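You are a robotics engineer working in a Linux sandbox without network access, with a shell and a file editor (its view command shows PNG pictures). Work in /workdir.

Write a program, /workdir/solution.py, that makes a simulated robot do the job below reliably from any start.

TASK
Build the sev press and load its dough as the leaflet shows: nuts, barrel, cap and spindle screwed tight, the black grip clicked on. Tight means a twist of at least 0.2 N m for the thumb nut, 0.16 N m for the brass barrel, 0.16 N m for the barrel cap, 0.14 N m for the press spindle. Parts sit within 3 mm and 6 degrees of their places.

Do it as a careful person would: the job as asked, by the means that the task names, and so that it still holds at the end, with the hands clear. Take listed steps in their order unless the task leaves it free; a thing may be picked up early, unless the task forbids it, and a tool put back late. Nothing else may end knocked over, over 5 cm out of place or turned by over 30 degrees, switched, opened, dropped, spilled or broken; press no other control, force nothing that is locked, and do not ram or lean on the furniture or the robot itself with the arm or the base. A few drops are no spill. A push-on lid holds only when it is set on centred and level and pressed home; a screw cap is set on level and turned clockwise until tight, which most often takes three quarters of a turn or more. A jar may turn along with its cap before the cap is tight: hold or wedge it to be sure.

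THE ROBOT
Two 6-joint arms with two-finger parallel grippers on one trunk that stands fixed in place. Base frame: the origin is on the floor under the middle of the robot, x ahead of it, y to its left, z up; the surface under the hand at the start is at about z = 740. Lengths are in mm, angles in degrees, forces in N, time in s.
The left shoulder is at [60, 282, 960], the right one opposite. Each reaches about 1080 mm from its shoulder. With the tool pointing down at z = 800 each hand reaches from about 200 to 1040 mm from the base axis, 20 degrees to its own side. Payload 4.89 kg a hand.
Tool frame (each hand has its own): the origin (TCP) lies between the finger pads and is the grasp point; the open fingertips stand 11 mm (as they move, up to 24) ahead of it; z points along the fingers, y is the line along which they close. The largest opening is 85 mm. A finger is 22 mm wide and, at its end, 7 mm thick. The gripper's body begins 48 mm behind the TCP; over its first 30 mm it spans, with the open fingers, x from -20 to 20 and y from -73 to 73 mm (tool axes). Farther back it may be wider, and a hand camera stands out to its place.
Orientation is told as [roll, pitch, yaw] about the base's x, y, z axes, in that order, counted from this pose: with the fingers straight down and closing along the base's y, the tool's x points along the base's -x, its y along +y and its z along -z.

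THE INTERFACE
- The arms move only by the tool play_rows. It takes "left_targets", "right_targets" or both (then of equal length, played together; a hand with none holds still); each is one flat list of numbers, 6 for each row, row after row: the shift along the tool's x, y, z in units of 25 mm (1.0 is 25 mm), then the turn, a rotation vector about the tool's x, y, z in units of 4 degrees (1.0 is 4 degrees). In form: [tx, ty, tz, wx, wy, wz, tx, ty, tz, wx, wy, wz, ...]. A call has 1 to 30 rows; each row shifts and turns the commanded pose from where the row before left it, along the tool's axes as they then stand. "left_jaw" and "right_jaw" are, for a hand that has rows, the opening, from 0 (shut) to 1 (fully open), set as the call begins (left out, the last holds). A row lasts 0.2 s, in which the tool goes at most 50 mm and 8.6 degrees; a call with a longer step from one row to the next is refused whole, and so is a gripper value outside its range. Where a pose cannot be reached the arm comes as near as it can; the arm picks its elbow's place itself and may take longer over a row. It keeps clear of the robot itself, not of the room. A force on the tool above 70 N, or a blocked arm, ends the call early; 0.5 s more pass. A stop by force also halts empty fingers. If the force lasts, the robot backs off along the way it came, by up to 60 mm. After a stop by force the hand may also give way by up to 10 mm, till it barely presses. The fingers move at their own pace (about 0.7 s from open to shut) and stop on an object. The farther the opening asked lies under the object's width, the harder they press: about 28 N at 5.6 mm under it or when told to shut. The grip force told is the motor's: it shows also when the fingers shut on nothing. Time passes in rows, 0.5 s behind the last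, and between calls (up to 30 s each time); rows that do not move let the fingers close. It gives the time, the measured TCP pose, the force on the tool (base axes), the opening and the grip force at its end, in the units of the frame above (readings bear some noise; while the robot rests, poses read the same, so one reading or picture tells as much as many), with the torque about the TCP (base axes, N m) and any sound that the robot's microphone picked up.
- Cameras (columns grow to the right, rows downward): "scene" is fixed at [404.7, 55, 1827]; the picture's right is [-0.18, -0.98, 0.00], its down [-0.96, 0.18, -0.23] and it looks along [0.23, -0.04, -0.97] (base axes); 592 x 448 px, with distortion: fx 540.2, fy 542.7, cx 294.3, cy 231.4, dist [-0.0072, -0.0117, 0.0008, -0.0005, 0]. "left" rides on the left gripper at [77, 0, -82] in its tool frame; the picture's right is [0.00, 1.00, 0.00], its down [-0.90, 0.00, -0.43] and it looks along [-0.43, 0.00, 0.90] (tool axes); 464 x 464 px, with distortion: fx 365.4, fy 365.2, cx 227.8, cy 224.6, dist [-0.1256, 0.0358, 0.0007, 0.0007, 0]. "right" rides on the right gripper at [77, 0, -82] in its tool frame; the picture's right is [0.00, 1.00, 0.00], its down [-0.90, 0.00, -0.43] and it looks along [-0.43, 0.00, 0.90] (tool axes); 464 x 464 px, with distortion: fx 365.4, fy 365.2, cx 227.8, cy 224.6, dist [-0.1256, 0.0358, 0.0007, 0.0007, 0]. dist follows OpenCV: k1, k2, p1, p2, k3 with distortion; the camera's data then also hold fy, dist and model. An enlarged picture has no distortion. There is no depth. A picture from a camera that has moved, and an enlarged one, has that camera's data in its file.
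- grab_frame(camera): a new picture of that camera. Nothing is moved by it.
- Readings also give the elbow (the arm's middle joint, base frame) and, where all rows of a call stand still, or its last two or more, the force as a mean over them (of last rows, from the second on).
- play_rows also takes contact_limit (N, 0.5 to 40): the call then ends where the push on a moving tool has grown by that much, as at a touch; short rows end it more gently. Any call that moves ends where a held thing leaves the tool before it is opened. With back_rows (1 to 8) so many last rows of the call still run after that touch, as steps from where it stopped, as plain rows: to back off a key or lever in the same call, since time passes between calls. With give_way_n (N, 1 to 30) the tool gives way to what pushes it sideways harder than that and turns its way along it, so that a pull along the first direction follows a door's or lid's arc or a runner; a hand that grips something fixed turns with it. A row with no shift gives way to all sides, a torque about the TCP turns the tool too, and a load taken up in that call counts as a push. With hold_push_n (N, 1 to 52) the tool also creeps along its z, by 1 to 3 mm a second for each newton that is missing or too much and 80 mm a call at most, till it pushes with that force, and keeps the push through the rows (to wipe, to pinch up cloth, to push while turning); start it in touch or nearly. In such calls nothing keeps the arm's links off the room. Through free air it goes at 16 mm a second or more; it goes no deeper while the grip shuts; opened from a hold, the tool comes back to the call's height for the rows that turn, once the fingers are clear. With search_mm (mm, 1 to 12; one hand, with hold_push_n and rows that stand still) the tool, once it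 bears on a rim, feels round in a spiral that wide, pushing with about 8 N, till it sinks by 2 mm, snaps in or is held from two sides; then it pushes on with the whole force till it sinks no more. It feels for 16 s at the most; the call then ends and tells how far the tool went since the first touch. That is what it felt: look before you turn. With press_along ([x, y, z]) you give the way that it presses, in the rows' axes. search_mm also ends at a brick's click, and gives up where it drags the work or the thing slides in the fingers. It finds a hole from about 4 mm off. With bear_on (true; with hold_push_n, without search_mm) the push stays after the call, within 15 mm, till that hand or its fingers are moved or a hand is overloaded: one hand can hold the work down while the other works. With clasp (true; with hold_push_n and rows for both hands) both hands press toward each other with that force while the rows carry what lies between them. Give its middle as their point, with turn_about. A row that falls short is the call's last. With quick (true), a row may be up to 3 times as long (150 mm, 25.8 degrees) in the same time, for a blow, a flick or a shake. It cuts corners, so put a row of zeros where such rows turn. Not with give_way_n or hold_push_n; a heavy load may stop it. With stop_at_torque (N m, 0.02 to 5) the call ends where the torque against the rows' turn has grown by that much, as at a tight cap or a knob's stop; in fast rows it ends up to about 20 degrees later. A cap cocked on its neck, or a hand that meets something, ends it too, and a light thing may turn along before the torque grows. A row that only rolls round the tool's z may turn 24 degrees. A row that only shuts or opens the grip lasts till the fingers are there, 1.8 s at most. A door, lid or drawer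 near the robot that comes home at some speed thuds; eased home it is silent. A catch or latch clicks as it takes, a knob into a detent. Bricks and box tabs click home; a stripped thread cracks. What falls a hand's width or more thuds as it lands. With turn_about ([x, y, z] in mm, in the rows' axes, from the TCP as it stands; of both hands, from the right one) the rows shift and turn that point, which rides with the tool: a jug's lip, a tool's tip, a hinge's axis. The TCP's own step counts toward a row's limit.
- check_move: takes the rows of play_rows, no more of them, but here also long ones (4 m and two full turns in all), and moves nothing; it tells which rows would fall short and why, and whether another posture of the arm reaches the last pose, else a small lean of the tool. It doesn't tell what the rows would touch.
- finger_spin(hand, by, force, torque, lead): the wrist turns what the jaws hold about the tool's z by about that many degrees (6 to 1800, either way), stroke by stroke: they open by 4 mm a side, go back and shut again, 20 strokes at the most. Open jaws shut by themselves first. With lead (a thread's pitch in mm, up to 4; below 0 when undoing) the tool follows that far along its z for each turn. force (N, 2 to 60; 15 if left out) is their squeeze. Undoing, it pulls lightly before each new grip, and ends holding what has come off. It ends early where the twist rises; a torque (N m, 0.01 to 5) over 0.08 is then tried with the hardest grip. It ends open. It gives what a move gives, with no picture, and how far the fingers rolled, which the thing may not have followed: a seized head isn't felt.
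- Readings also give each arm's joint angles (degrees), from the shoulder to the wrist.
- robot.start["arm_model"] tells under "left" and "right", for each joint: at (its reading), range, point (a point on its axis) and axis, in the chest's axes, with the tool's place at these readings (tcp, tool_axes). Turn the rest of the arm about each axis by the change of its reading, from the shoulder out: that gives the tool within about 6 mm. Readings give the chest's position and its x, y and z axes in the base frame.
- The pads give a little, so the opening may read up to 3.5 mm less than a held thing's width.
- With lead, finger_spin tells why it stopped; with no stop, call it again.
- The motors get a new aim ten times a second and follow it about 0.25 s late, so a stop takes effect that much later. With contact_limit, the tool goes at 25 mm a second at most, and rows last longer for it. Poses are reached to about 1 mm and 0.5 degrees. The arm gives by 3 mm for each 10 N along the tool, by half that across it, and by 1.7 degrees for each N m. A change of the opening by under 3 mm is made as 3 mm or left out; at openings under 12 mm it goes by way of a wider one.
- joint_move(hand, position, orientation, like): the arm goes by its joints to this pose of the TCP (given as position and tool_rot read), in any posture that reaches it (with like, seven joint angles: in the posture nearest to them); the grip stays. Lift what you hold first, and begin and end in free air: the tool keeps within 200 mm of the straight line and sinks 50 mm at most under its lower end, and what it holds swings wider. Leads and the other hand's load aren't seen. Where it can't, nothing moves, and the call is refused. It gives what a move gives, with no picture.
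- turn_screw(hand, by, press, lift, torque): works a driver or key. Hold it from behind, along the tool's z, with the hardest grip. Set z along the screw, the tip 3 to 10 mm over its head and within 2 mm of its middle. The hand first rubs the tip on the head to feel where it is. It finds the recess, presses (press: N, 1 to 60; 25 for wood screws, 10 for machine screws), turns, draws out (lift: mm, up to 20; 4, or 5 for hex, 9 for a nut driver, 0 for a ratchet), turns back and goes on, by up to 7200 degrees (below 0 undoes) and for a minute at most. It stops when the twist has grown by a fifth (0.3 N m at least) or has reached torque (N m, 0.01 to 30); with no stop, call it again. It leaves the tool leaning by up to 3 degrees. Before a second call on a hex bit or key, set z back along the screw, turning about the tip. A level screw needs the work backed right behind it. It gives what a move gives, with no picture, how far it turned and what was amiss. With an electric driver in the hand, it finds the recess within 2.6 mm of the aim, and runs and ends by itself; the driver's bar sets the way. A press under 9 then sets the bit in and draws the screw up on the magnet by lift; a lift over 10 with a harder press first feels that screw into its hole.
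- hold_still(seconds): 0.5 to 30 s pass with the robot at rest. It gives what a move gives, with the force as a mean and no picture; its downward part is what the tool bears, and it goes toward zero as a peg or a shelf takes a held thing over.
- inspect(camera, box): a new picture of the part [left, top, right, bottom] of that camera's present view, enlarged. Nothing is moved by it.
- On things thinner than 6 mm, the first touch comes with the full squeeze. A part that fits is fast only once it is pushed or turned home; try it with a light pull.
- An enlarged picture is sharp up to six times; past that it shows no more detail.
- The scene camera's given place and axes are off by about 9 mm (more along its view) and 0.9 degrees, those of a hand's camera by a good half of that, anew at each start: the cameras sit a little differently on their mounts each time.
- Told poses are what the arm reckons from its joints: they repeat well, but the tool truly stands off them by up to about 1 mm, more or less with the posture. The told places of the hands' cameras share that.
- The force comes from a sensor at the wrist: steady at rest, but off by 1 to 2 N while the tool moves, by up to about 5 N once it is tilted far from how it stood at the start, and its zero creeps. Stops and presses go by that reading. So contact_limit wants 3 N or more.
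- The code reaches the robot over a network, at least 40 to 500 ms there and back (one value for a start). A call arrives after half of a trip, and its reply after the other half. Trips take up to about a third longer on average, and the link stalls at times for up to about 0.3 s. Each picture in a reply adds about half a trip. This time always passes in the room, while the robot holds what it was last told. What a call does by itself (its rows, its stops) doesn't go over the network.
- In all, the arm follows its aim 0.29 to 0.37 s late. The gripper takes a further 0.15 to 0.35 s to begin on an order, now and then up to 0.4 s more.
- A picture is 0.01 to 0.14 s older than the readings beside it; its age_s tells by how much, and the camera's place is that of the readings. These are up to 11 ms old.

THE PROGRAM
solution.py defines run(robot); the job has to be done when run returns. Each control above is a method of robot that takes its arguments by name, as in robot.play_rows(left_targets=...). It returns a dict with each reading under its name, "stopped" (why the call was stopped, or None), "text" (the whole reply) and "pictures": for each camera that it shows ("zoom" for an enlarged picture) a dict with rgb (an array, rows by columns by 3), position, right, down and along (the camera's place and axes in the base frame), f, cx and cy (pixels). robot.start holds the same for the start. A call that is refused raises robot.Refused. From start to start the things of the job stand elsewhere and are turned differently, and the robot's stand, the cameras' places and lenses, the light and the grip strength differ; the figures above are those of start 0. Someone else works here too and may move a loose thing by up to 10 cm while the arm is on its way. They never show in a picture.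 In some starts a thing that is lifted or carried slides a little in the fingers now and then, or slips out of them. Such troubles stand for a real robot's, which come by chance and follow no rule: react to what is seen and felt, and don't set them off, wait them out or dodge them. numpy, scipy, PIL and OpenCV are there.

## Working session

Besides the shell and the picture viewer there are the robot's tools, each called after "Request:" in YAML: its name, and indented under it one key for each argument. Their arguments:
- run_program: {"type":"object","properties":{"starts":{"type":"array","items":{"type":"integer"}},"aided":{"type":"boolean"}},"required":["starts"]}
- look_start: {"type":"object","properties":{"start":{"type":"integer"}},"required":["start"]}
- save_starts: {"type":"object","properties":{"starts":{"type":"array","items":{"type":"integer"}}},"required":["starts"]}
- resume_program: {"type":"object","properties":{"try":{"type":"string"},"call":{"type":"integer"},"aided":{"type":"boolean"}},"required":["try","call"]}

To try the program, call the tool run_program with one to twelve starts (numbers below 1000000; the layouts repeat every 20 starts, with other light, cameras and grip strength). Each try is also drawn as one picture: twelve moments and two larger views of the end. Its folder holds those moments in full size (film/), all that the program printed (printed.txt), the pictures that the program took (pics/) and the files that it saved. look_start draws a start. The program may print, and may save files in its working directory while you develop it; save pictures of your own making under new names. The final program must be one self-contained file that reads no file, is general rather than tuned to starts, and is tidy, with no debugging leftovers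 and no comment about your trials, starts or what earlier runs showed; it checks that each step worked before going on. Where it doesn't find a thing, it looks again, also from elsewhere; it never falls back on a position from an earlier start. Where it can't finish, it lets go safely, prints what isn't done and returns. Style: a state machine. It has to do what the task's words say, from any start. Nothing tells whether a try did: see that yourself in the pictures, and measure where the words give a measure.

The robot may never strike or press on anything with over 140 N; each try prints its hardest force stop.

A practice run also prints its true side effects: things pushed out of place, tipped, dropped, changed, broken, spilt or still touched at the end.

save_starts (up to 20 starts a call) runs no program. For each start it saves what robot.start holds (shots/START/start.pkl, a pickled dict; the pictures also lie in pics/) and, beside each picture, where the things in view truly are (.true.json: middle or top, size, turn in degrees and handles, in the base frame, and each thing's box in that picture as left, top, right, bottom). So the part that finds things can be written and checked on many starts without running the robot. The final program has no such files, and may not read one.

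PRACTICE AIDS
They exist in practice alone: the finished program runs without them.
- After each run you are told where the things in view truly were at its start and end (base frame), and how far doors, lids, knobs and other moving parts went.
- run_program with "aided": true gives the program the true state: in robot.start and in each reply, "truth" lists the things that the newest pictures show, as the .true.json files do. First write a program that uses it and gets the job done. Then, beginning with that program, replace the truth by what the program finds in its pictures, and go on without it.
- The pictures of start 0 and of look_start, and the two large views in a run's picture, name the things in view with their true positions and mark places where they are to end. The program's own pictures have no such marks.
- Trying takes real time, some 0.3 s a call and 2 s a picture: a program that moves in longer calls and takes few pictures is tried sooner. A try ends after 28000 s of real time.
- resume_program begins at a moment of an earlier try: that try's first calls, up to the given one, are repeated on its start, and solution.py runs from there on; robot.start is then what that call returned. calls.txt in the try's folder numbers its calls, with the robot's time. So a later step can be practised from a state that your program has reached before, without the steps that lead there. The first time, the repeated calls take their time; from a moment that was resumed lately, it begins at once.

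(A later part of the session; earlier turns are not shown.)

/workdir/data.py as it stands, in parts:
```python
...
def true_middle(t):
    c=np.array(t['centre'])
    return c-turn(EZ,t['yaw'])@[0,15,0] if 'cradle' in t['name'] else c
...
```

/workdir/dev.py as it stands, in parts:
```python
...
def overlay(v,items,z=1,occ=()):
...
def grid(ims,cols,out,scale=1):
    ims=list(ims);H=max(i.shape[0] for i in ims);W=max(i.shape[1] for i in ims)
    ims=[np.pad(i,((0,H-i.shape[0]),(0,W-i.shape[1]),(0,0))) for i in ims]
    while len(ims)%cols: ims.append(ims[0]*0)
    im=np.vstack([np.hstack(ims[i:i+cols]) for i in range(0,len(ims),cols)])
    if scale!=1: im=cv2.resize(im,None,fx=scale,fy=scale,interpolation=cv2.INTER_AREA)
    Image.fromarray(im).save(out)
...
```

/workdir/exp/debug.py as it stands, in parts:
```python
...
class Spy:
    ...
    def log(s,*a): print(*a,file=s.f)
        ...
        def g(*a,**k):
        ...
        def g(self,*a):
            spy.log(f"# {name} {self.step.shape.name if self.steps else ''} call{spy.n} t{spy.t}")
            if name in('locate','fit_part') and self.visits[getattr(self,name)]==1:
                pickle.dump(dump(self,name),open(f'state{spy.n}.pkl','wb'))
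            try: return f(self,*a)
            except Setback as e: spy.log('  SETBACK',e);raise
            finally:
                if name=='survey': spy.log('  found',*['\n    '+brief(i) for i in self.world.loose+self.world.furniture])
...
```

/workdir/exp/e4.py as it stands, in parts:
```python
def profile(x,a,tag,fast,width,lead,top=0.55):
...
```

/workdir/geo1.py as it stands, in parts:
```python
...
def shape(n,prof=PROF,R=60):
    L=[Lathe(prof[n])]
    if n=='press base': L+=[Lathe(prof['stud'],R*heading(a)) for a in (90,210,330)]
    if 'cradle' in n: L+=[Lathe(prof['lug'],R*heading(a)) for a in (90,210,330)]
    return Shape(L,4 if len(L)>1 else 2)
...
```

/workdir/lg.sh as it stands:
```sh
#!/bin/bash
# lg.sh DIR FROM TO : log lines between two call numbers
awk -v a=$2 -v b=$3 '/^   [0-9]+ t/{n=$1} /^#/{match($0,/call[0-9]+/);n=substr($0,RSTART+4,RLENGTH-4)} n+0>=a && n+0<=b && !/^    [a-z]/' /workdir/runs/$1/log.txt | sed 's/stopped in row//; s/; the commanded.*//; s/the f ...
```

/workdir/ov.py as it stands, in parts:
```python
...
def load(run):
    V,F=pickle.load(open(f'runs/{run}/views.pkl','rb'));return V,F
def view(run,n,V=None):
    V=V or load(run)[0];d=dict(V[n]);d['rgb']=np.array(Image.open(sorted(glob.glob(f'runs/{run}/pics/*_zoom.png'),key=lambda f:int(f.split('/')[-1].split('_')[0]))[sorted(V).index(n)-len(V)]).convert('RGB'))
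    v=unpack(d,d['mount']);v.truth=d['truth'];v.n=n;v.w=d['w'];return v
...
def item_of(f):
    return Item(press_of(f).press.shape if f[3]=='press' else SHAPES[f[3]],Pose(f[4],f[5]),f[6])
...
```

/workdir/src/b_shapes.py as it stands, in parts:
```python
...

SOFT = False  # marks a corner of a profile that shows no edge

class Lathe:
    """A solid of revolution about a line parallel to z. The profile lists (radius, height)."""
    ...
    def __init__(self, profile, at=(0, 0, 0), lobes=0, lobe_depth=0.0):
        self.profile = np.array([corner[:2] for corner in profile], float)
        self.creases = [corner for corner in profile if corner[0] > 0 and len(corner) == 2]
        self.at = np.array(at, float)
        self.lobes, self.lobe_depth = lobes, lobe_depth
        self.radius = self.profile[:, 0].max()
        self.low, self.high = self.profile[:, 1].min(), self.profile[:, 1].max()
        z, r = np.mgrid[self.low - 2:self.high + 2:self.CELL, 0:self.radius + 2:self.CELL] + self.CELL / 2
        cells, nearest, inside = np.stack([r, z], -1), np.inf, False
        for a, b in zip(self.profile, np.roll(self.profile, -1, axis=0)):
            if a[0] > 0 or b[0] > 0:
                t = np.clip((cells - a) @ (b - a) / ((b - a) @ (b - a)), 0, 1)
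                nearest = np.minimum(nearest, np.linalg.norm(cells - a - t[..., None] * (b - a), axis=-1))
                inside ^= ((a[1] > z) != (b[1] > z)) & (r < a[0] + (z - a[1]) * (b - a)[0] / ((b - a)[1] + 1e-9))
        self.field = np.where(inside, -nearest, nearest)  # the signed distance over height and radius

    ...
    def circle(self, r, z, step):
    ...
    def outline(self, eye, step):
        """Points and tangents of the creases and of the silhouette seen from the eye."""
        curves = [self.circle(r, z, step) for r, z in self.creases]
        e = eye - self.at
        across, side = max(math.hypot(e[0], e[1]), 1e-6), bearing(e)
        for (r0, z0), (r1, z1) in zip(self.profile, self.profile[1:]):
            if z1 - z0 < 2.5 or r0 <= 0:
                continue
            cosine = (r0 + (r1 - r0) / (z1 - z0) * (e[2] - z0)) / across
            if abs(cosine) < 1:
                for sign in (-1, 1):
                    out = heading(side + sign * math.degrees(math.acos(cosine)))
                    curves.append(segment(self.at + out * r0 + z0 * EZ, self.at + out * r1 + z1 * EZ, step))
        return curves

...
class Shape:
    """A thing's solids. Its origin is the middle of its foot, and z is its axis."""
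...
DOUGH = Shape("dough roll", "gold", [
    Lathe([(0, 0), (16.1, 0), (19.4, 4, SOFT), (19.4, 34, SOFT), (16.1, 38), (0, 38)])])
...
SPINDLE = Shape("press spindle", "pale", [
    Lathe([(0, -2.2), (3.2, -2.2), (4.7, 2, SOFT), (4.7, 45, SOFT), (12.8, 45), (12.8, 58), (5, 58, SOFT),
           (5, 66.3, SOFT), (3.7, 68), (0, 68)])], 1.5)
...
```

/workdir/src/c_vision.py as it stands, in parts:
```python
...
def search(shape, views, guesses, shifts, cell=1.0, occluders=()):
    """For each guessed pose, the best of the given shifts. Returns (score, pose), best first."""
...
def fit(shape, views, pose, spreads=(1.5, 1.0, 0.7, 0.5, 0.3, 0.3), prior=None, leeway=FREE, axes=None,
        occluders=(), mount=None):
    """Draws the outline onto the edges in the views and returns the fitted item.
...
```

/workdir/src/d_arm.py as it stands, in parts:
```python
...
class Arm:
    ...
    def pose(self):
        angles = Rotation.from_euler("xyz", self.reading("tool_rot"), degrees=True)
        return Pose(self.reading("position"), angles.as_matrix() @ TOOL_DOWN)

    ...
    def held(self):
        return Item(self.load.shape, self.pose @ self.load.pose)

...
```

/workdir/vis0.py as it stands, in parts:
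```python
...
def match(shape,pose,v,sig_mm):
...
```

View /workdir/v/a.png

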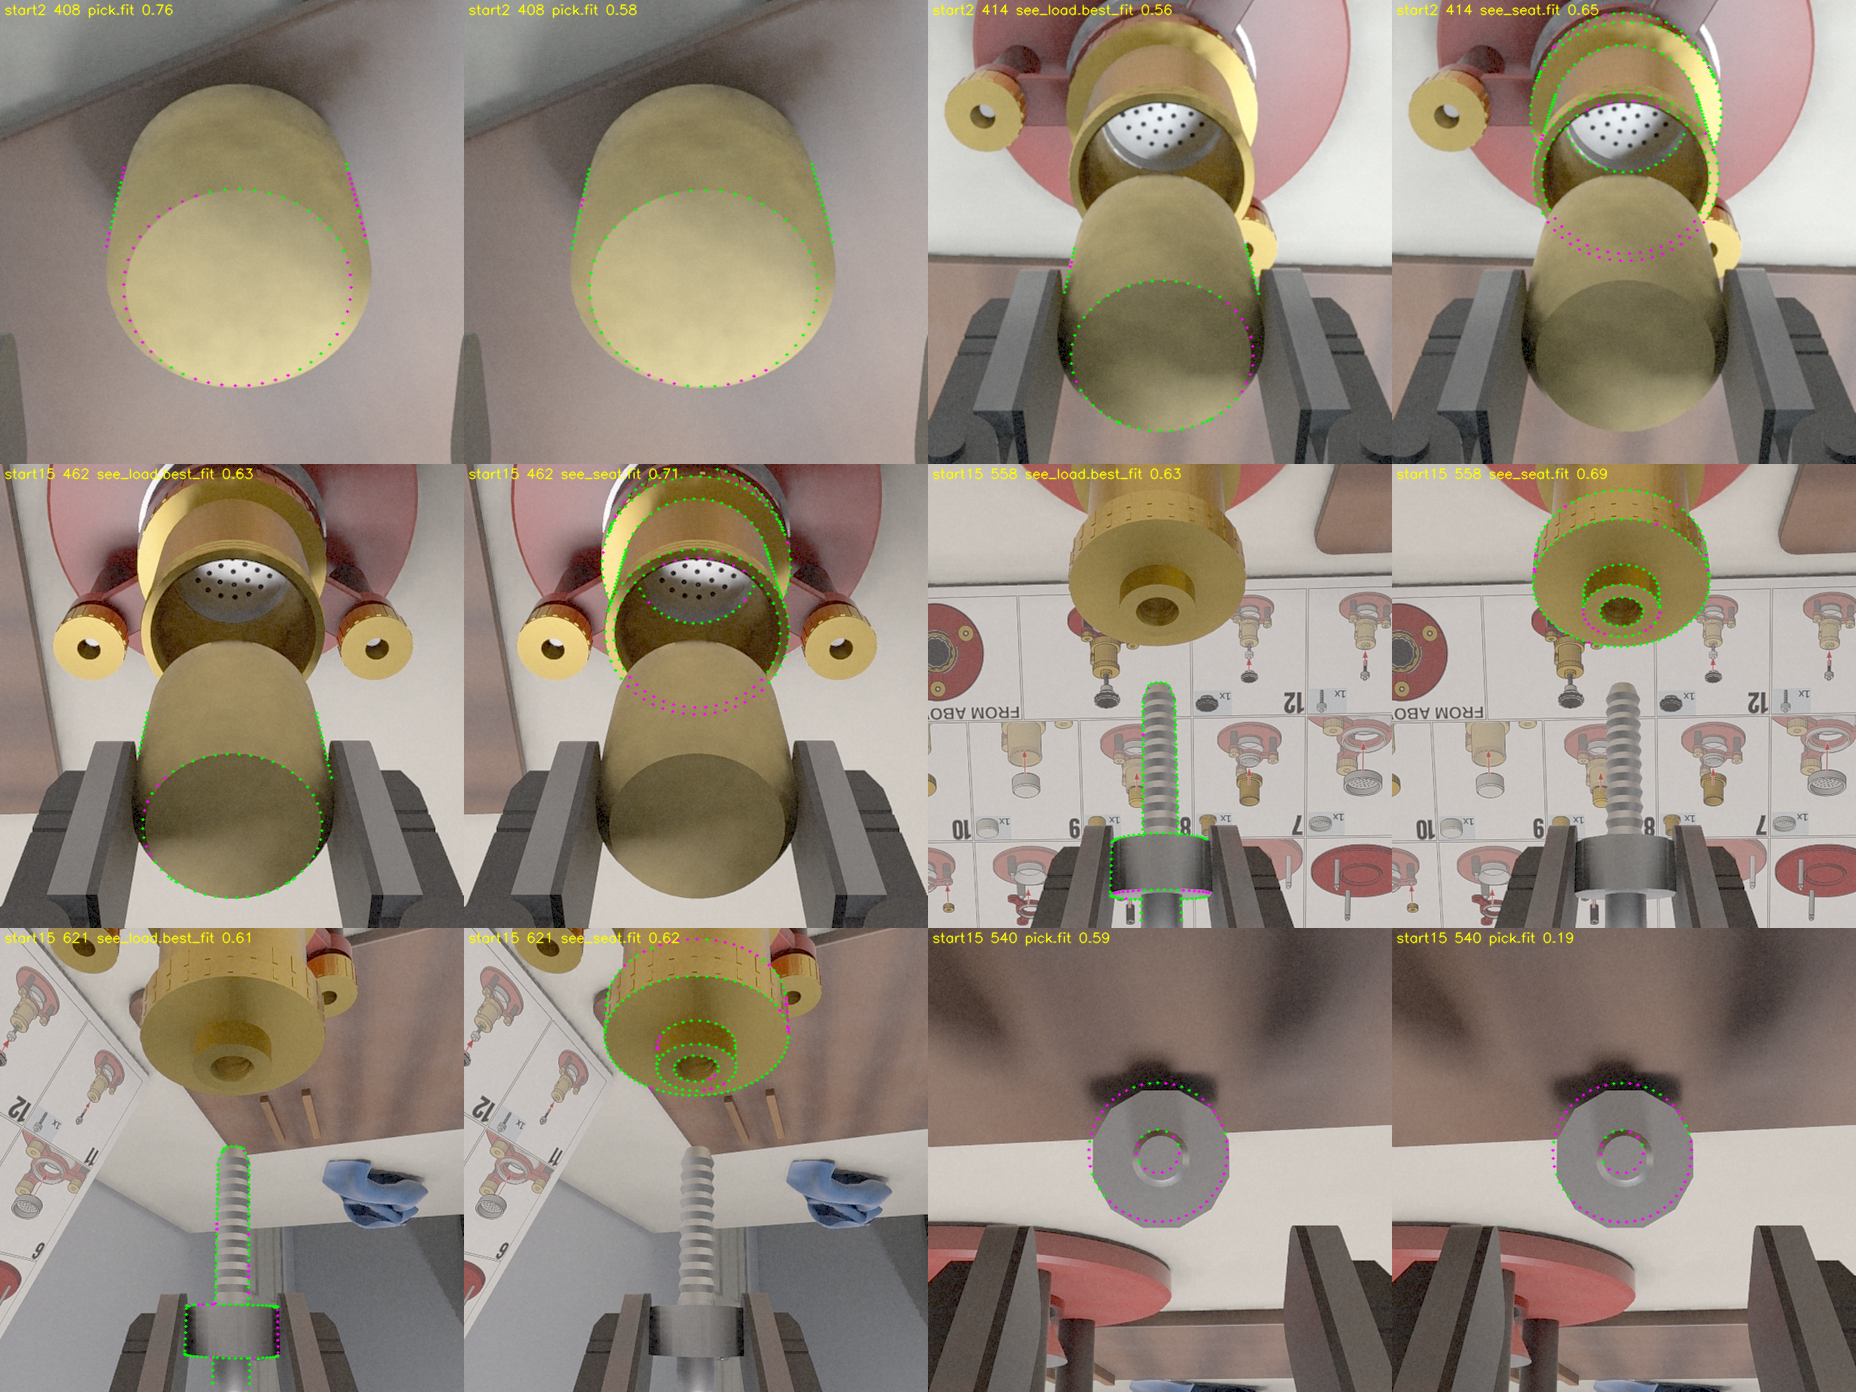

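```bash
cd /workdir && cat > t20.py <<'EOF'
exec(open('ov.py').read())
import sys
for run in sys.argv[1:]:
    V,F=load(run);print('==',run)
    for a,b in zip(F,F[1:]):
        if a[0]=='see_load' and b[0]=='see_load' and a[1]=='fit':
            d=V[a[2][0]];A,B=item_of(a),item_of(b)
            tr=[t for t in d['truth'] if NAMES.get(t['name']) is A.shape and np.linalg.norm(A.middle-t['centre'])<40]
            tb=[t for t in d['truth'] if t['name']=='press base']
            off=np.r_[a[8][0][:2]-tb[0]['centre'][:2],a[8][0][2]-740] if tb else np.zeros(3)
            t=tr[0] if tr else None
            e=lambda I:((I.middle-off-true_middle(t))@d['tR']).round(1) if t else ''
            print(f'{a[2][0]:4d} {A.shape.name:16s} firm {A.score:.2f} tilt{A.pose.tilt:4.1f} err{e(A)}  loose {B.score:.2f} tilt{B.pose.tilt:4.1f} err{e(B)} true tilt',t and t['tilt'],'USED' if B.score>A.score+.08 else '')
EOF
python t20.py 014_start0 014_start2 014_start6 014_start15
```

```text
== 014_start0
  56 catch dish       firm 0.64 tilt 0.6 err[-0.6  0.4  1.2]  loose 0.64 tilt 0.7 err[-0.7  0.4  1.2] true tilt 1 
  81 leg sleeve       firm 0.57 tilt 0.7 err[ 0.8 -0.8  0.1]  loose 0.68 tilt 0.3 err[ 0.  -0.6  0.8] true tilt 0 USED
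 105 leg sleeve       firm 0.63 tilt 0.2 err[-0.6  0.6 -0.2]  loose 0.65 tilt 0.4 err[-0.9  0.5  0. ] true tilt 0 
 126 leg sleeve       firm 0.73 tilt 0.4 err[-0.4 -0.8  0.8]  loose 0.73 tilt 0.5 err[-0.5 -0.7  1. ] true tilt 0 
 192 cradle           firm 0.71 tilt 0.4 err[ 0.4 -0.4  1.5]  loose 0.71 tilt 0.4 err[ 0.3 -0.4  1.6] true tilt 0 
 216 thumb nut        firm 0.62 tilt 0.3 err[-1.   0.5  0.5]  loose 0.63 tilt 0.5 err[-0.7  0.5  0.2] true tilt 1 
 264 thumb nut        firm 0.60 tilt 0.4 err[ 0.5  1.1 -0.5]  loose 0.62 tilt 0.4 err[0.1 1.1 0.1] true tilt 1 
 313 thumb nut        firm 0.42 tilt 0.8 err[ 0.6 -0.1 -1.2]  loose 0.68 tilt 1.7 err[-1.2 -0.3  0.6] true tilt 0 USED
 329 thumb nut        firm 0.71 tilt 0.2 err[-0.  -0.  -0.1]  loose 0.71 tilt 0.5 err[ 0.3 -0.1 -0.5] true tilt 0 
 420 steel die        firm 0.62 tilt 0.4 err[-1.7 -0.2 -0.8]  loose 0.63 tilt 0.3 err[-1.8 -0.2 -0.7] true tilt 0 
 440 brass barrel     firm 0.73 tilt 0.2 err[ 0.5 -0.7 -0.4]  loose 0.74 tilt 0.3 err[ 0.4 -0.7 -0.3] true tilt 0 
 513 dough roll       firm 0.28 tilt 0.3 err[ 0.7  1.1 -0.4]  loose 0.64 tilt 3.8 err[-5.8  0.3  6. ] true tilt 3 USED
 543 white piston     firm 0.68 tilt 0.1 err[ 0.8  0.7 -0.1]  loose 0.68 tilt 0.2 err[ 0.9  0.7 -0.2] true tilt 0 
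 566 barrel cap       firm 0.66 tilt 0.4 err[ 0.2 -0.6 -0.6]  loose 0.66 tilt 0.6 err[ 0.1 -0.6 -0.4] true tilt 1 
 602 press spindle    firm 0.46 tilt 0.9 err[-1.3  0.2  0.6]  loose 0.56 tilt 3.7 err[-3.5 -0.1  4.8] true tilt 1 USED
 617 press spindle    firm 0.40 tilt 0.2 err[-5.5 -1.   6.3]  loose 0.62 tilt 0.8 err[-2.5 -0.4  0.8] true tilt 2 USED
 704 black hand grip  firm 0.70 tilt 0.0 err[ 0.5  1.2 -0.9]  loose 0.71 tilt 0.5 err[ 0.7  1.2 -1.1] true tilt 0 
== 014_start2
  59 catch dish       firm 0.68 tilt 0.3 err[-0.5  1.5 -0.5]  loose 0.68 tilt 0.3 err[-0.5  1.5 -0.5] true tilt 0 
  81 leg sleeve       firm 0.62 tilt 0.1 err[-0.3 -0.1 -0.3]  loose 0.65 tilt 0.2 err[-0.6 -0.3  0.1] true tilt 0 
 103 leg sleeve       firm 0.68 tilt 0.4 err[-0.6 -0.4  0.5]  loose 0.70 tilt 0.5 err[-0.9 -0.4  0.9] true tilt 0 
 124 leg sleeve       firm 0.70 tilt 0.3 err[-0.6 -0.1 -0.1]  loose 0.71 tilt 0.4 err[-1.  -0.1  0.4] true tilt 0 
 145 cradle           firm 0.26 tilt 1.3 err[ 1.7 -0.   0.2]  loose 0.72 tilt 0.6 err[-0.2 -0.5  0.2] true tilt 1 USED
 166 thumb nut        firm 0.68 tilt 0.3 err[0.5 0.5 0.2]  loose 0.69 tilt 0.4 err[0.3 0.5 0.4] true tilt 0 
 219 thumb nut        firm 0.70 tilt 0.4 err[-0.4  0.3 -0.2]  loose 0.72 tilt 0.6 err[-0.9  0.3  0.3] true tilt 1 
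 269 thumb nut        firm 0.64 tilt 0.4 err[-0.5  0.6 -0.2]  loose 0.67 tilt 0.6 err[-1.1  0.6  0.6] true tilt 0 
 318 steel die        firm 0.62 tilt 0.6 err[-0.1  0.5  0.7]  loose 0.63 tilt 0.5 err[-0.2  0.5  0.8] true tilt 0 
 378 brass barrel     firm 0.69 tilt 0.2 err[-0.3  0.8  0.3]  loose 0.69 tilt 0.2 err[-0.4  0.8  0.3] true tilt 0 
 414 dough roll       firm 0.31 tilt 0.7 err[ 0.4 -0.9 -0.2]  loose 0.56 tilt 2.5 err[-4.  -1.   4.2] true tilt 1 USED
 436 white piston     firm 0.71 tilt 0.3 err[-0.5  0.6 -0.8]  loose 0.71 tilt 0.5 err[-0.5  0.6 -0.8] true tilt 0 
 457 barrel cap       firm 0.69 tilt 0.0 err[-0.1 -0.2 -0.2]  loose 0.70 tilt 0.2 err[-0.3 -0.2  0.1] true tilt 0 
 491 press spindle    firm 0.63 tilt 0.4 err[-0.7 -1.1  0.4]  loose 0.66 tilt 0.6 err[-1.4 -1.   1.1] true tilt 1 
 535 black hand grip  firm 0.65 tilt 0.4 err[-0.4 -0.9  0.6]  loose 0.66 tilt 0.6 err[-0.2 -1.   0.3] true tilt 0 
== 014_start6
  60 catch dish       firm 0.68 tilt 0.3 err[-0.3 -0.2  0.2]  loose 0.68 tilt 0.3 err[-0.3 -0.2  0.2] true tilt 0 
  81 leg sleeve       firm 0.65 tilt 0.2 err[-0.6  0.3  0.2]  loose 0.66 tilt 0.5 err[-0.7  0.3  0.4] true tilt 0 
 106 leg sleeve       firm 0.64 tilt 0.5 err[-0.8 -0.3  0.8]  loose 0.65 tilt 0.9 err[-1.2 -0.2  1.4] true tilt 0 
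 130 leg sleeve       firm 0.62 tilt 1.1 err[-0.2 -0.2  0. ]  loose 0.70 tilt 0.2 err[-0.4 -0.3 -0.3] true tilt 180 USED
 150 cradle           firm 0.69 tilt 0.5 err[-0.2  0.3 -0.6]  loose 0.70 tilt 0.4 err[-0.3  0.3 -0.4] true tilt 1 
 174 thumb nut        firm 0.67 tilt 0.0 err[-0.7 -0.2  0.4]  loose 0.68 tilt 0.1 err[-0.8 -0.1  0.5] true tilt 0 
 225 thumb nut        firm 0.59 tilt 0.4 err[-0.8  0.2  0.4]  loose 0.63 tilt 0.5 err[-1.1  0.4  0.7] true tilt 0 
 282 thumb nut        firm 0.64 tilt 0.5 err[-0.6 -0.1  0.3]  loose 0.65 tilt 0.3 err[-0.8 -0.   0.5] true tilt 0 
 328 steel die        firm 0.63 tilt 0.3 err[-0.9 -0.3 -1.2]  loose 0.64 tilt 0.5 err[-1.2 -0.3 -1. ] true tilt 1 
 352 brass barrel     firm 0.68 tilt 0.7 err[ 0.4  0.6 -0.2]  loose 0.68 tilt 0.7 err[ 0.4  0.5 -0.2] true tilt 1 
 391 dough roll       firm 0.30 tilt 0.6 err[0.2 1.4 0.7]  loose 0.60 tilt 2.7 err[-4.7  1.5  5.4] true tilt 0 USED
 410 dough roll       firm 0.20 tilt 0.6 err[ 0.4  0.9 -0.5]  loose 0.54 tilt 1.7 err[-4.4  1.1  5.7] true tilt 1 USED
 437 white piston     firm 0.68 tilt 0.4 err[-0.1 -0.6 -1.3]  loose 0.69 tilt 0.6 err[ 0.  -0.5 -1.4] true tilt 0 
 459 barrel cap       firm 0.66 tilt 0.5 err[-0.2  0.2 -0.5]  loose 0.68 tilt 0.7 err[-0.1  0.2 -0.6] true tilt 1 
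 496 press spindle    firm 0.55 tilt 0.4 err[ 0.  -0.  -0.3]  loose 0.59 tilt 3.7 err[-1.   0.1  2.3] true tilt 1 
 549 black hand grip  firm 0.61 tilt 0.5 err[ 0.6  0.3 -0.1]  loose 0.61 tilt 0.8 err[ 0.5  0.4 -0.1] true tilt 1 
== 014_start15
  59 catch dish       firm 0.67 tilt 0.2 err[-0.4 -0.5 -0.3]  loose 0.68 tilt 0.3 err[-0.6 -0.5 -0.1] true tilt 0 
  81 leg sleeve       firm 0.66 tilt 0.8 err[ 0.2 -0.2 -0.7]  loose 0.66 tilt 0.8 err[ 0.2 -0.2 -0.8] true tilt 1 
 106 leg sleeve       firm 0.73 tilt 0.3 err[-1.  -1.1  1. ]  loose 0.73 tilt 0.5 err[-1.3 -1.1  1.4] true tilt 0 
 128 leg sleeve       firm 0.71 tilt 0.2 err[ 0.6 -0.3  1. ]  loose 0.73 tilt 0.1 err[ 0.3 -0.2  1.3] true tilt 0 
 153 cradle           firm 0.48 tilt 1.9 err[ 1.5 -0.6 -0.5]  loose 0.75 tilt 0.3 err[-0.  -0.5 -0. ] true tilt 0 USED
 176 thumb nut        firm 0.41 tilt89.9 err[0.1 0.4 0.6]  loose 0.69 tilt90.8 err[-0.8  0.2 -0.4] true tilt 91 USED
 192 thumb nut        firm 0.30 tilt 0.9 err[-0.9 -1.3  0.2]  loose 0.50 tilt 0.7 err[-0.7 -0.4 -0.2] true tilt 1 USED
 209 thumb nut        firm 0.66 tilt 0.3 err[ 0.2  0.3 -1. ]  loose 0.68 tilt 0.5 err[-0.1  0.4 -0.9] true tilt 1 
 255 thumb nut        firm 0.62 tilt 0.5 err[ 0.3 -0.1  0.5]  loose 0.66 tilt 0.6 err[0.1 0.  0.7] true tilt 0 
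 312 thumb nut        firm 0.62 tilt 0.4 err[-0.8 -0.8  0.3]  loose 0.64 tilt 0.2 err[-1.3 -0.8  0.8] true tilt 0 
 367 steel die        firm 0.61 tilt 0.1 err[1.3 0.3 0.1]  loose 0.62 tilt 0.2 err[1.3 0.3 0. ] true tilt 0 
 388 brass barrel     firm 0.74 tilt 0.6 err[-0.5  1.2 -0.3]  loose 0.75 tilt 0.7 err[-0.4  1.2 -0.4] true tilt 1 
 462 dough roll       firm 0.21 tilt 0.9 err[ 0.2  0.1 -0.6]  loose 0.63 tilt 2.5 err[-4.7 -0.5  5.2] true tilt 0 USED
 488 white piston     firm 0.69 tilt 1.1 err[ 0.2 -0.5  0.1]  loose 0.69 tilt 1.0 err[ 0.2 -0.5  0.2] true tilt 1 
 513 barrel cap       firm 0.67 tilt 0.5 err[ 0.2  0.2 -0.6]  loose 0.67 tilt 0.6 err[ 0.2  0.2 -0.6] true tilt 1 
 558 press spindle    firm 0.53 tilt 0.6 err[-1.4  0.5  1. ]  loose 0.63 tilt 1.8 err[-3.1  0.5  2.6] true tilt 1 USED
 621 press spindle    firm 0.49 tilt 0.6 err[-1.   0.6  1. ]  loose 0.61 tilt 2.0 err[-3.7  0.6  4. ] true tilt 1 USED
 671 black hand grip  firm 0.65 tilt 0.3 err[ 0.   0.5 -0.1]  loose 0.64 tilt 0.5 err[ 0.3  0.5 -0.3] true tilt 0 
```

```bash
cd /workdir && for s in 0 2 6 15; do echo "== $s"; grep -E 'thud|click|crack|snap' runs/014_start$s/log.txt | grep '^   [0-9]' | sed 's/ r\[[^]]*\]//; s/, /,/g' | cut -c1-170; python - <<EOF
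import re
L=open('/workdir/runs/014_start$s/log.txt').read().split('\n');st=None;out=[]
for l in L:
    if l.startswith('#'):
        if out: print('  ',st,' '.join(out))
        st=' '.join(l.split()[1:4]);out=[];n=0
    m=re.match(r'   (\d+) t\S+ . n(\d+) (.*?)p\[(.*?)\] r\[(.*?)\] F\[(.*?)\] T\[(.*?)\] w(\S+) g(\S+)(.*)',l)
    if m and st.startswith('screw'):
        tz=float(m[7].split(',')[2]);F=[float(x) for x in m[6].split(',')]
        if 'STOP' in l: out.append(f'[stop row{re.search(r"row (\d+)",l)[1]} {tz} F{(F[0]**2+F[1]**2)**.5:.0f}]')
        elif 'hold' in m[3]: out.append(f'{tz}/F{(F[0]**2+F[1]**2)**.5:.0f}')
        elif float(m[9])>10 and 'jaw' not in m[3]: out.append(f'+{tz}')
    if m and st.startswith('start_thread'):
        F=[float(x) for x in m[6].split(',')];out.append(f"z{m[4].split(',')[2]} F{(F[0]**2+F[1]**2)**.5:.0f}/{F[2]}"+('S' if 'STOP' in l else '')+('search' if 'search' in l else ''))
EOF
done
```

```text
== 0
   716 t1506.8 r n10 hold=35 p[743.3,37.7,975.3] F[-1.4,-1.8,35.2] T[-0.18,0.08,0.01] w0.0 g18.2  snap 
   start_thread thumb nut z 834.3 F0/3.9 z 834.3 F1/0.4S z 834.3 F1/1.4
   screw thumb nut 0.03/F3 0.03/F0 0.03/F2 0.02/F1 [stop row6 -0.34 F1] +0.45
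   start_thread thumb nut z 834.6 F1/3.0 z 834.6 F1/-1.0S z 834.6 F1/0.3
   screw thumb nut 0.03/F2 0.04/F3 0.02/F1 0.03/F2 [stop row6 -0.36 F1] +0.47
   start_thread thumb nut z 834.4 F3/3.5 z 834.4 F4/0.1S z 834.4 F1/0.0
   screw thumb nut 0.02/F2 0.03/F2 0.04/F2 0.03/F1 [stop row6 -0.39 F2] +0.41
   start_thread brass barrel z 868.0 F2/2.7 z 868.0 F4/-1.1S z 868.1 F1/0.8
   screw brass barrel 0.05/F4 [stop row14 -0.16 F1] +0.25 +0.31
   start_thread barrel cap z 889.2 F2/2.8 z 889.2 F1/0.7S z 889.3 F1/1.0
   screw barrel cap 0.04/F2 [stop row14 -0.19 F2] +0.23 +0.3
   start_thread press spindle z 944.5 F1/3.8 z 947.6 F2/3.9 z 948.0 F1/0.2 z 943.7 F1/1.6S z 943.1 F3/6.1search z 943.6 F2/4.2 z 947.0 F1/3.9 z 966.8 F1/3.6
   start_thread press spindle z 940.5 F3/3.0 z 940.6 F4/4.1S z 940.3 F2/6.0 z 961.4 F2/6.1
   screw press spindle 0.02/F2 0.04/F3 0.04/F3 [stop row12 -0.16 F2] +0.22 +0.26
== 2
   544 t914.9 r n10 hold=20 p[636.8,152.2,972.6] F[-1.7,-1.7,21.0] T[0.02,0.01,0.01] w0.0 g12.9  snap 
   start_thread thumb nut z 835.1 F1/3.5 z 835.1 F1/0.1S z 835.1 F0/0.8
   screw thumb nut 0.01/F2 0.01/F3 0.0/F4 0.03/F0 [stop row6 -0.36 F1] +0.34
   start_thread thumb nut z 834.5 F4/1.7 z 834.5 F1/-0.2S z 834.6 F0/0.6
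   screw thumb nut 0.03/F0 0.03/F0 0.02/F0 0.02/F1 [stop row6 0.07 F1] +0.34
   start_thread thumb nut z 834.9 F1/3.7 z 834.9 F1/-0.5S z 834.9 F0/0.7
   screw thumb nut 0.02/F0 0.01/F1 0.02/F1 0.04/F0 [stop row6 -0.35 F0] +0.35
   start_thread brass barrel z 866.0 F6/0.6 z 866.0 F4/-5.4 z 866.1 F1/-0.3
   screw brass barrel 0.04/F4 [stop row14 -0.24 F2] +0.3
   start_thread barrel cap z 888.0 F4/2.1 z 888.0 F2/-2.9 z 889.9 F1/-0.9
   screw barrel cap 0.04/F3 [stop row14 -0.25 F1] +0.31
   start_thread press spindle z 949.5 F4/2.9 z 949.6 F1/-1.5S z 949.6 F0/-0.2
   screw press spindle 0.04/F1 0.04/F3 0.03/F1 [stop row10 -0.02 F1] +0.37
== 6
   560 t932.4 l n10 hold=20 p[739.6,142.1,973.6] F[-2.7,1.5,20.1] T[-0.09,0.08,0.0] w0.0 g15.2  snap 
   start_thread thumb nut z 834.3 F1/3.0 z 834.3 F1/-1.0S z 834.3 F0/-0.2
   screw thumb nut 0.05/F1 0.06/F1 0.04/F1 0.06/F5 [stop row4 -0.32 F1] +0.29 +0.4
   start_thread thumb nut z 834.3 F4/1.5 z 834.3 F4/0.2S z 834.7 F1/0.6
   screw thumb nut 0.06/F4 0.05/F4 0.05/F5 0.04/F4 [stop row6 -0.31 F1] +0.45
   start_thread thumb nut z 834.7 F3/2.9 z 834.7 F1/0.5S z 834.8 F1/0.2
   screw thumb nut 0.05/F0 0.05/F0 0.05/F1 0.04/F0 [stop row5 -0.35 F1] +0.43
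   start_thread brass barrel z 866.9 F4/1.3 z 866.9 F3/-4.0 z 867.0 F0/-0.1
   screw brass barrel 0.03/F1 [stop row14 -0.19 F2] +0.27
   start_thread barrel cap z 888.2 F3/1.3 z 888.2 F2/-4.2 z 888.2 F1/0.1
   screw barrel cap 0.02/F1 [stop row14 -0.2 F3] +0.27
   start_thread press spindle z 943.5 F4/1.8 z 945.2 F3/-1.3 z 945.8 F4/-1.8 z 943.8 F3/-0.3S z 938.1 F2/0.6Ssearch z 937.7 F4/2.8 z 937.7 F3/-3.6 z 939.6 F3/-0.7 z 956.5 F3/-1.2
   screw press spindle 0.04/F1 0.04/F0 0.06/F1 [stop row12 -0.17 F1] +0.26
== 15
   566 t1131.9 r n1 jaw=35.2 p[696.3,127.3,947.5] F[0.4,-1.1,-1.3] T[0.02,-0.04,0.05] w35.1 g0.1  thud 
   681 t1356.7 r n10 hold=20 p[707.7,115.8,973.6] F[-2.4,-2.5,19.7] T[-0.01,0.1,-0.01] w0.0 g26.1  snap 
   start_thread thumb nut z 834.2 F3/3.0 z 834.2 F1/0.5S z 834.4 F1/-0.2
   screw thumb nut 0.03/F1 0.02/F1 0.02/F2 0.01/F5 [stop row5 -0.31 F0] +0.44
   start_thread thumb nut z 834.9 F2/2.5 z 834.9 F4/-1.1S z 834.8 F0/-1.2
   screw thumb nut 0.05/F4 -0.01/F5 0.05/F4 0.05/F5 [stop row4 -0.33 F1] +0.5
   start_thread thumb nut z 834.6 F1/3.5 z 834.6 F1/-1.9S z 834.6 F1/-1.3
   screw thumb nut 0.05/F3 0.05/F3 0.05/F3 0.05/F3 [stop row4 -0.26 F1] +0.47
   start_thread brass barrel z 866.4 F5/1.6 z 866.5 F2/-2.4S z 866.3 F1/0.2
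   screw brass barrel 0.04/F1 [stop row14 -0.09 F1] +0.18 +0.22 +0.26
   start_thread barrel cap z 888.3 F3/2.6 z 888.3 F3/-4.7 z 888.3 F0/-0.1
   screw barrel cap 0.02/F1 [stop row14 -0.22 F3] +0.27
   start_thread press spindle z 946.4 F2/3.8 z 947.2 F1/-2.4 z 947.5 F1/-1.3 z 973.7 F1/-1.7
   start_thread press spindle z 943.8 F9/2.0 z 943.7 F7/-1.5S z 944.0 F1/-0.8 z 965.4 F1/-1.0
   screw press spindle 0.02/F1 0.02/F5 0.01/F4 [stop row13 -0.17 F0] +0.19 +0.23
```

```bash
cd /workdir && ./lg.sh 014_start6 494 515 420; ./lg.sh 014_start0 657 667; grep -A8 'survey black' runs/014_start0/log.txt | grep -v '^   [0-9]'; grep 'hand grip' runs/014_start0/log.txt | tail -12 | cut -c1-200
```

```text
   494 t805.2 l n4  p[845.9,76.3,798.8] r[0.0,19.1,40.5] F[0.3,-0.7,-0.7] T[0.1,0.08,0.01] w25.2 g24.7   
# fit_part press spindle call494 t805.2
   495 t810.1 l n20  p[723.7,140.0,973.7] r[-0.4,-60.0,12.5] F[0.3,4.1,-1.5] T[-0.37,-0.11,-0.53] w25.2 g25.4   
  > see_load.fit v[496] press spindle sc0.55 su51 p[739.3,143.4,911.9] tilt0.4 yaw12.2 TRUE [739.0,143.0,945.0] tilt1 z[911.0,980.0]
  > see_load.best_fit v[496] press spindle sc0.59 su58 p[740.0,143.8,911.5] tilt3.7 yaw12.1 TRUE [739.0,143.0,945.0] tilt1 z[911.0,980.0]
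  > see_press.best_fit v[497,496] press sc0.72 su163 p[738.4,142.5,739.9] tilt0.1 yaw102.1 TRUE [739.0,142.0,774.0] tilt0 z[740.0,808.0]
  > see_seat.fit v[496] barrel cap sc0.64 su71 p[738.0,141.6,861.3] tilt0.0 yaw102.1 TRUE [739.0,142.0,872.0] tilt0 z[862.0,882.0]
   498 t812.9 l n2  p[722.1,137.5,950.7] r[0.4,-60.5,11.8] F[0.6,3.2,-1.2] T[-0.31,-0.06,-0.41] w25.2 g24.9   
   499 t813.8 l n1  p[722.4,137.5,950.7] r[-0.4,-59.8,12.5] F[0.4,3.8,-1.7] T[-0.35,-0.12,-0.5] w25.2 g24.7   
   500 t814.8 l n1  p[722.2,137.8,951.6] r[0.4,-60.4,11.8] F[0.6,3.5,-1.8] T[-0.33,-0.13,-0.45] w25.2 g25.3   
   501 t816.5 l n6 contact=4 p[722.5,138.5,943.6] r[0.5,-60.5,11.8] F[0.1,3.8,0.2] T[-0.33,-0.1,-0.48] w25.2 g24.6 STOP  6 : touch
# start_thread press spindle call501 t816.5
   502 t818.6 l n7 hold=3.5 p[724.4,150.9,943.5] r[-0.1,-60.6,-32.4] F[3.1,2.0,1.8] T[-0.35,-0.08,-0.39] w25.2 g24.8   
   503 t820.8 l n7 contact=5 p[724.3,150.5,945.2] r[-0.2,-60.6,-32.3] F[2.3,1.9,-1.3] T[-0.23,0.08,-0.37] w25.2 g24.6   
   504 t822.7 l n6  p[723.0,137.9,945.8] r[0.0,-60.3,12.1] F[0.3,4.0,-1.8] T[-0.36,-0.15,-0.52] w25.2 g24.9   
   505 t824.1 l n4 contact=4 p[722.6,138.2,943.8] r[0.0,-60.3,12.0] F[0.5,3.4,-0.3] T[-0.32,-0.17,-0.45] w25.2 g25.0 STOP  4 : touch
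   506 t836.1 l n2 hold=5 search=3 p[723.7,138.3,938.1] r[-0.7,-60.3,13.4] F[1.0,2.2,0.6] T[-0.28,-0.24,-0.47] w25.2 g24.8 STOP  2 : it sank and bears again,or is held from two sides
   507 t838.2 l n7 hold=3.5 p[725.6,150.2,937.7] r[-1.0,-60.6,-31.3] F[3.5,-0.9,2.8] T[-0.36,0.06,-0.43] w25.2 g24.7   
   508 t840.4 l n7 contact=5 p[725.7,150.2,937.7] r[-1.1,-60.5,-31.3] F[3.0,-0.7,-3.6] T[-0.33,0.04,-0.45] w25.2 g24.9   
   509 t841.7 l n1 jaw=35.2 p[725.7,151.3,939.6] r[-1.1,-60.5,-31.3] F[2.5,1.7,-0.7] T[-0.23,0.06,-0.37] w35.1 g0.1   
   510 t843.0 l n3  p[699.9,167.2,956.5] r[-1.1,-60.5,-31.3] F[2.4,2.4,-1.2] T[-0.31,0.01,-0.42] w35.1 g0.1   
# check press spindle call510 t843.0
   511 t845.3 l n8 jaw=85 p[737.8,141.6,1004.4] r[0.3,0.0,-28.1] F[-0.3,0.1,0.2] T[-0.07,-0.02,0.01] w85.2 g0.0   
  > see_press.best_fit v[513] press sc0.69 su301 p[739.1,142.6,739.6] tilt0.0 yaw102.1 TRUE [739.0,142.0,774.0] tilt0 z[740.0,808.0]
  > check.best_fit v[512] press spindle sc0.60 su55 p[739.3,141.6,878.3] tilt0.5 yaw102.1 TRUE [739.0,142.0,913.0] tilt0 z[879.0,947.0]
# screw press spindle call513 t845.3
   514 t849.1 l n9 jaw=37.4 p[738.7,141.6,983.1] r[0.1,0.0,151.4] F[-0.3,0.0,0.3] T[-0.03,-0.02,0.02] w38.1 g0.1   
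   515 t852.0 l n11 contact=4 p[739.0,141.4,949.1] r[0.1,0.0,151.2] F[0.3,0.4,0.3] T[-0.08,0.07,0.03] w38.1 g0.0   
   658 t1397.9 r n6 jaw=85 p[627.8,-289.9,868.5] r[0.1,0.0,59.4] F[-0.6,1.2,0.6] T[-0.16,-0.07,0.01] w85.2 g0.1   
  > locate.recognise v[657,659] black hand grip sc0.71 su155 p[628.1,-289.8,750.1] tilt0.4 yaw23.5 TRUE [628.0,-291.0,762.0] tilt0 z[749.0,775.0]
# pick black hand grip call659 t1397.9
  > grasp tool0 lean0 Band(width=55,height=19,depth=8) pad[ 0.   0.  11.8] open69
   660 t1400.6 r n2 jaw=69 p[628.4,-289.9,815.4] r[0.4,-0.2,53.6] F[-0.6,0.8,1.0] T[-0.1,-0.1,0.01] w69.1 g0.1   
  > pick.fit v[657,659,661] black hand grip sc0.72 su227 p[628.0,-290.0,750.1] tilt0.3 yaw23.5 TRUE [628.0,-291.0,762.0] tilt0 z[749.0,775.0]
  > pick.fit v[661] black hand grip sc0.66 su74 p[627.9,-290.2,750.1] tilt0.2 yaw23.5 TRUE [628.0,-291.0,762.0] tilt0 z[749.0,775.0]
   662 t1404.7 r n11 contact=4 p[628.2,-290.1,781.0] r[0.4,-0.1,53.7] F[-0.4,0.3,1.3] T[-0.03,-0.05,0.01] w69.1 g0.1   
   663 t1407.2 r n1 jaw=0 p[628.2,-290.1,781.2] r[0.4,-0.2,53.7] F[-0.5,0.5,1.3] T[-0.05,-0.05,0.01] w55.6 g27.9   
   664 t1409.2 r n4  p[627.9,-289.9,809.1] r[0.4,-0.2,53.7] F[-0.8,0.9,-0.5] T[-0.14,-0.12,-0.01] w55.6 g27.8   
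# fit_part black hand grip call664 t1409.2
   665 t1411.7 r n15  p[649.3,-229.2,890.4] r[0.1,0.2,58.7] F[-1.0,0.2,0.6] T[-0.04,-0.16,-0.01] w0.0 g0.0 STOP  6 : the held thing left the tool
  SETBACK a move was stopped ( 6 : the held thing left the tool
# recover black hand grip call665 t1411.7
   666 t1413.5 r n1 jaw=12 p[649.3,-229.1,890.4] r[0.1,0.1,58.6] F[-1.0,0.3,0.6] T[-0.03,-0.16,0.0] w12.0 g0.0   
   667 t1416.9 r n11 contact=10 p[649.2,-229.1,925.1] r[0.1,0.1,58.6] F[-0.8,0.9,0.6] T[-0.12,-0.1,-0.01] w12.0 g0.1   
# survey black hand grip call667 t1416.9
# survey black hand grip call667 t1416.9
  > locate.recognise v[695, 697] black hand grip sc0.72 su163 p[628.6, -289.1, 750.5] tilt0.1 yaw25.2 TRUE [628.0, -290.0, 762.0] tilt0 z[749.0, 775.0]
# pick black hand grip call697 t1463.3
  > pick.fit v[695, 697, 699] black hand grip sc0.74 su244 p[628.7, -289.1, 750.5] tilt0.1 yaw25.2 TRUE [628.0, -290.0, 762.0] tilt0 z[749.0, 775.0]
  > pick.fit v[699] black hand grip sc0.68 su80 p[628.9, -289.2, 750.4] tilt0.1 yaw25.2 TRUE [628.0, -290.0, 762.0] tilt0 z[749.0, 775.0]
# fit_part black hand grip call702 t1475.4
  > see_load.fit v[704] black hand grip sc0.70 su87 p[742.5, 39.5, 975.4] tilt0.0 yaw53.2 TRUE [742.0, 39.0, 987.0] tilt0 z[974.0, 1000.0]
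  > see_load.best_fit v[704] black hand grip sc0.71 su90 p[742.7, 39.6, 975.5] tilt0.5 yaw53.1 TRUE [742.0, 39.0, 987.0] tilt0 z[974.0, 1000.0]
# click black hand grip call711 t1493.8
# try_grip black hand grip call718 t1511.6
# check black hand grip call725 t1527.5
  > check.best_fit v[727] black hand grip sc0.73 su94 p[743.3, 37.4, 925.5] tilt0.2 yaw23.2 TRUE [743.0, 36.0, 937.0] tilt0 z[924.0, 950.0]
# next_step black hand grip call728 t1529.6
```

```bash
cd /workdir && python - <<'EOF'
p='src/b_shapes.py';s=open(p).read()
s=s.replace("SOFT = False  # marks a corner of a profile that shows no edge","SOFT, ROUND = \"soft\", \"round\"  # mark corners of a profile that show no edge, or one only against the background")
s=s.replace("""        self.at = np.array(at, float)
        self.lobes""","""        self.shoulders = [k for k, corner in enumerate(profile) if ROUND in corner]
        self.at = np.array(at, float)
        self.lobes""")
s=s.replace("""        e = eye - self.at
        across, side""","""        e = eye - self.at
        for k in self.shoulders:
            (r, z), (points, tangents) = self.profile[k], self.circle(*self.profile[k], step)
            ahead = (points - self.at)[:, :2] @ e[:2] / r - r
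            below, above = (ahead * dz - (e[2] - z) * dr > 0 for dr, dz in np.diff(self.profile[k - 1:k + 2], axis=0))
            curves.append((points[below != above], tangents[below != above]))
        across, side""")
open(p,'w').write(s)
EOF
cat > t21.py <<'EOF'
exec(open('ov.py').read())
import sys
which=sys.argv[1];sh0=DOUGH if which=='dough' else SPINDLE
multi=[];held=[]
for run in ['014_start0','014_start2','014_start6','014_start15']:
    V,F=load(run)
    for f in F:
        if f[3]!=sh0.name: continue
        if f[0]=='pick' and len(f[2])==3: multi.append(([view(run,n,V) for n in f[2]],item_of(f).pose))
        if f[0]=='see_load' and f[1]=='fit' and not(run=='014_start0' and f[2][0]==617): held.append(([view(run,n,V) for n in f[2]],item_of(f).pose))
print(len(multi),len(held))
def make(q):
    if which=='dough':
        r1,r2,h1,R,h2=q
        return Shape('d','gold',[Lathe([(0,0),(r1,0),(r2,h1,ROUND),(R,h2,ROUND),(R,38-h2,ROUND),(r2,38-h1,ROUND),(r1,38),(0,38)])])
    t,rt,rs,z1,rc,z2,r5,top=q
    return Shape('s','pale',[Lathe([(0,t),(rt,t),(rs,t+4.2,ROUND),(rs,z1,SOFT),(rc,z1),(rc,z2),(r5,z2,SOFT),(r5,top-1.7,ROUND),(r5-1.3,top),(0,top)])],1.5)
def ev(q,show=False):
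    sh=make(q);a=[fit(sh,vs,p,(.8,.5,.3,.3)) for vs,p in multi];b=[fit(sh,vs,p,(.8,.5,.3,.3),leeway=(.15,.15,.15,.4,.4,30)) for vs,p in held]
    if show:
        print('multi',[round(i.score,2) for i in a]);print('held',[round(i.score,2) for i in b])
        for (vs,p),i in zip(held,b):
            l=fit(sh,vs,i.pose,(1.5,1,.8,.5,.3,.3,.3),leeway=(8,2,8,2,15,30),axes=vs[0].tool.R);print('   loose',round(l.score,2),((l.middle-i.middle)@vs[0].tool.R).round(1),round(l.pose.tilt,1))
        grid([overlay(vs[-1],[i]) for (vs,p),i in list(zip(multi,a))[:4]+list(zip(held,b))[:4]],4,f'v/{which}.png')
    return np.mean([i.score for i in a])+np.mean([i.score for i in b])
q=np.array([16.1,18.2,2,19.3,5.5] if which=='dough' else [-2.2,3.2,4.7,45,12.6,58,5,68],float);best=ev(q,True);t0=time.time()
for st in (.5,.25,.12):
    imp=True
    while imp and time.time()-t0<450:
        imp=False
        for k in range(len(q)):
            for d in(-st,st):
                r=q.copy();r[k]+=d;e=ev(r)
                if e>best+1e-3: q,best,imp=r,e,True;break
    print(st,q.round(2),round(best,3),flush=True)
ev(q,True)
EOF
export OMP_NUM_THREADS=1; (timeout 570 python t21.py dough > v/o1.txt 2>&1 & timeout 570 python t21.py spindle > v/o2.txt 2>&1; wait); cat v/o1.txt v/o2.txt
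```

```text
7 5
multi [np.float64(0.74), np.float64(0.49), np.float64(0.77), np.float64(0.75), np.float64(0.63), np.float64(0.72), np.float64(0.69)]
held [np.float64(0.34), np.float64(0.38), np.float64(0.4), np.float64(0.25), np.float64(0.25)]
   loose 0.49 [-2.9  0.   2.9] 1.5
   loose 0.39 [-0.4 -0.1  0.6] 0.7
   loose 0.42 [-0.6 -0.1  1. ] 1.4
   loose 0.41 [-1.2  0.1  3. ] 1.3
   loose 0.37 [-0.8 -0.2  2.3] 0.8
0.5 [16.1 17.7  2.  19.3  4.5] 1.046
0.25 [15.85 17.45  2.25 19.3   4.5 ] 1.066
0.12 [15.85 17.45  2.25 19.18  4.38] 1.083
multi [np.float64(0.79), np.float64(0.56), np.float64(0.83), np.float64(0.8), np.float64(0.72), np.float64(0.78), np.float64(0.76)]
held [np.float64(0.34), np.float64(0.39), np.float64(0.36), np.float64(0.25), np.float64(0.32)]
   loose 0.52 [-2.4  0.1  2.1] 2.3
   loose 0.46 [-0.6  0.1  1. ] 0.9
   loose 0.42 [-0.8 -0.4  0.9] 1.8
   loose 0.39 [-0.8 -0.2  2.1] 0.7
   loose 0.43 [-0.7  0.   1.5] 0.6
7 5
multi [np.float64(0.46), np.float64(0.61), np.float64(0.4), np.float64(0.58), np.float64(0.56), np.float64(0.59), np.float64(0.5)]
held [np.float64(0.46), np.float64(0.65), np.float64(0.56), np.float64(0.56), np.float64(0.49)]
   loose 0.54 [-1.9 -0.2  3.6] 3.0
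   loose 0.67 [ 0.1  0.  -0.3] 0.5
   loose 0.58 [-1.2  0.1  1.8] 0.7
   loose 0.62 [-1.4 -0.1  1.4] 1.3
   loose 0.58 [-2.8 -0.   3. ] 1.8
0.5 [-1.7  2.7  4.7 45.5 12.6 58.   5.  68. ] 1.238
0.25 [-1.45  2.95  4.7  45.5  12.85 57.75  5.   67.75] 1.292
0.12 [-1.45  3.07  4.7  45.62 12.73 57.75  5.   67.75] 1.311
multi [np.float64(0.68), np.float64(0.69), np.float64(0.54), np.float64(0.65), np.float64(0.62), np.float64(0.7), np.float64(0.66)]
held [np.float64(0.62), np.float64(0.66), np.float64(0.69), np.float64(0.7), np.float64(0.65)]
   loose 0.62 [-0.  -0.   0.1] 0.8
   loose 0.67 [ 0.2  0.  -0.3] 0.6
   loose 0.7 [-0.3  0.   0.5] 0.8
   loose 0.72 [ 0.3  0.  -0.4] 0.8
   loose 0.67 [-0.4  0.   0.2] 0.4
```

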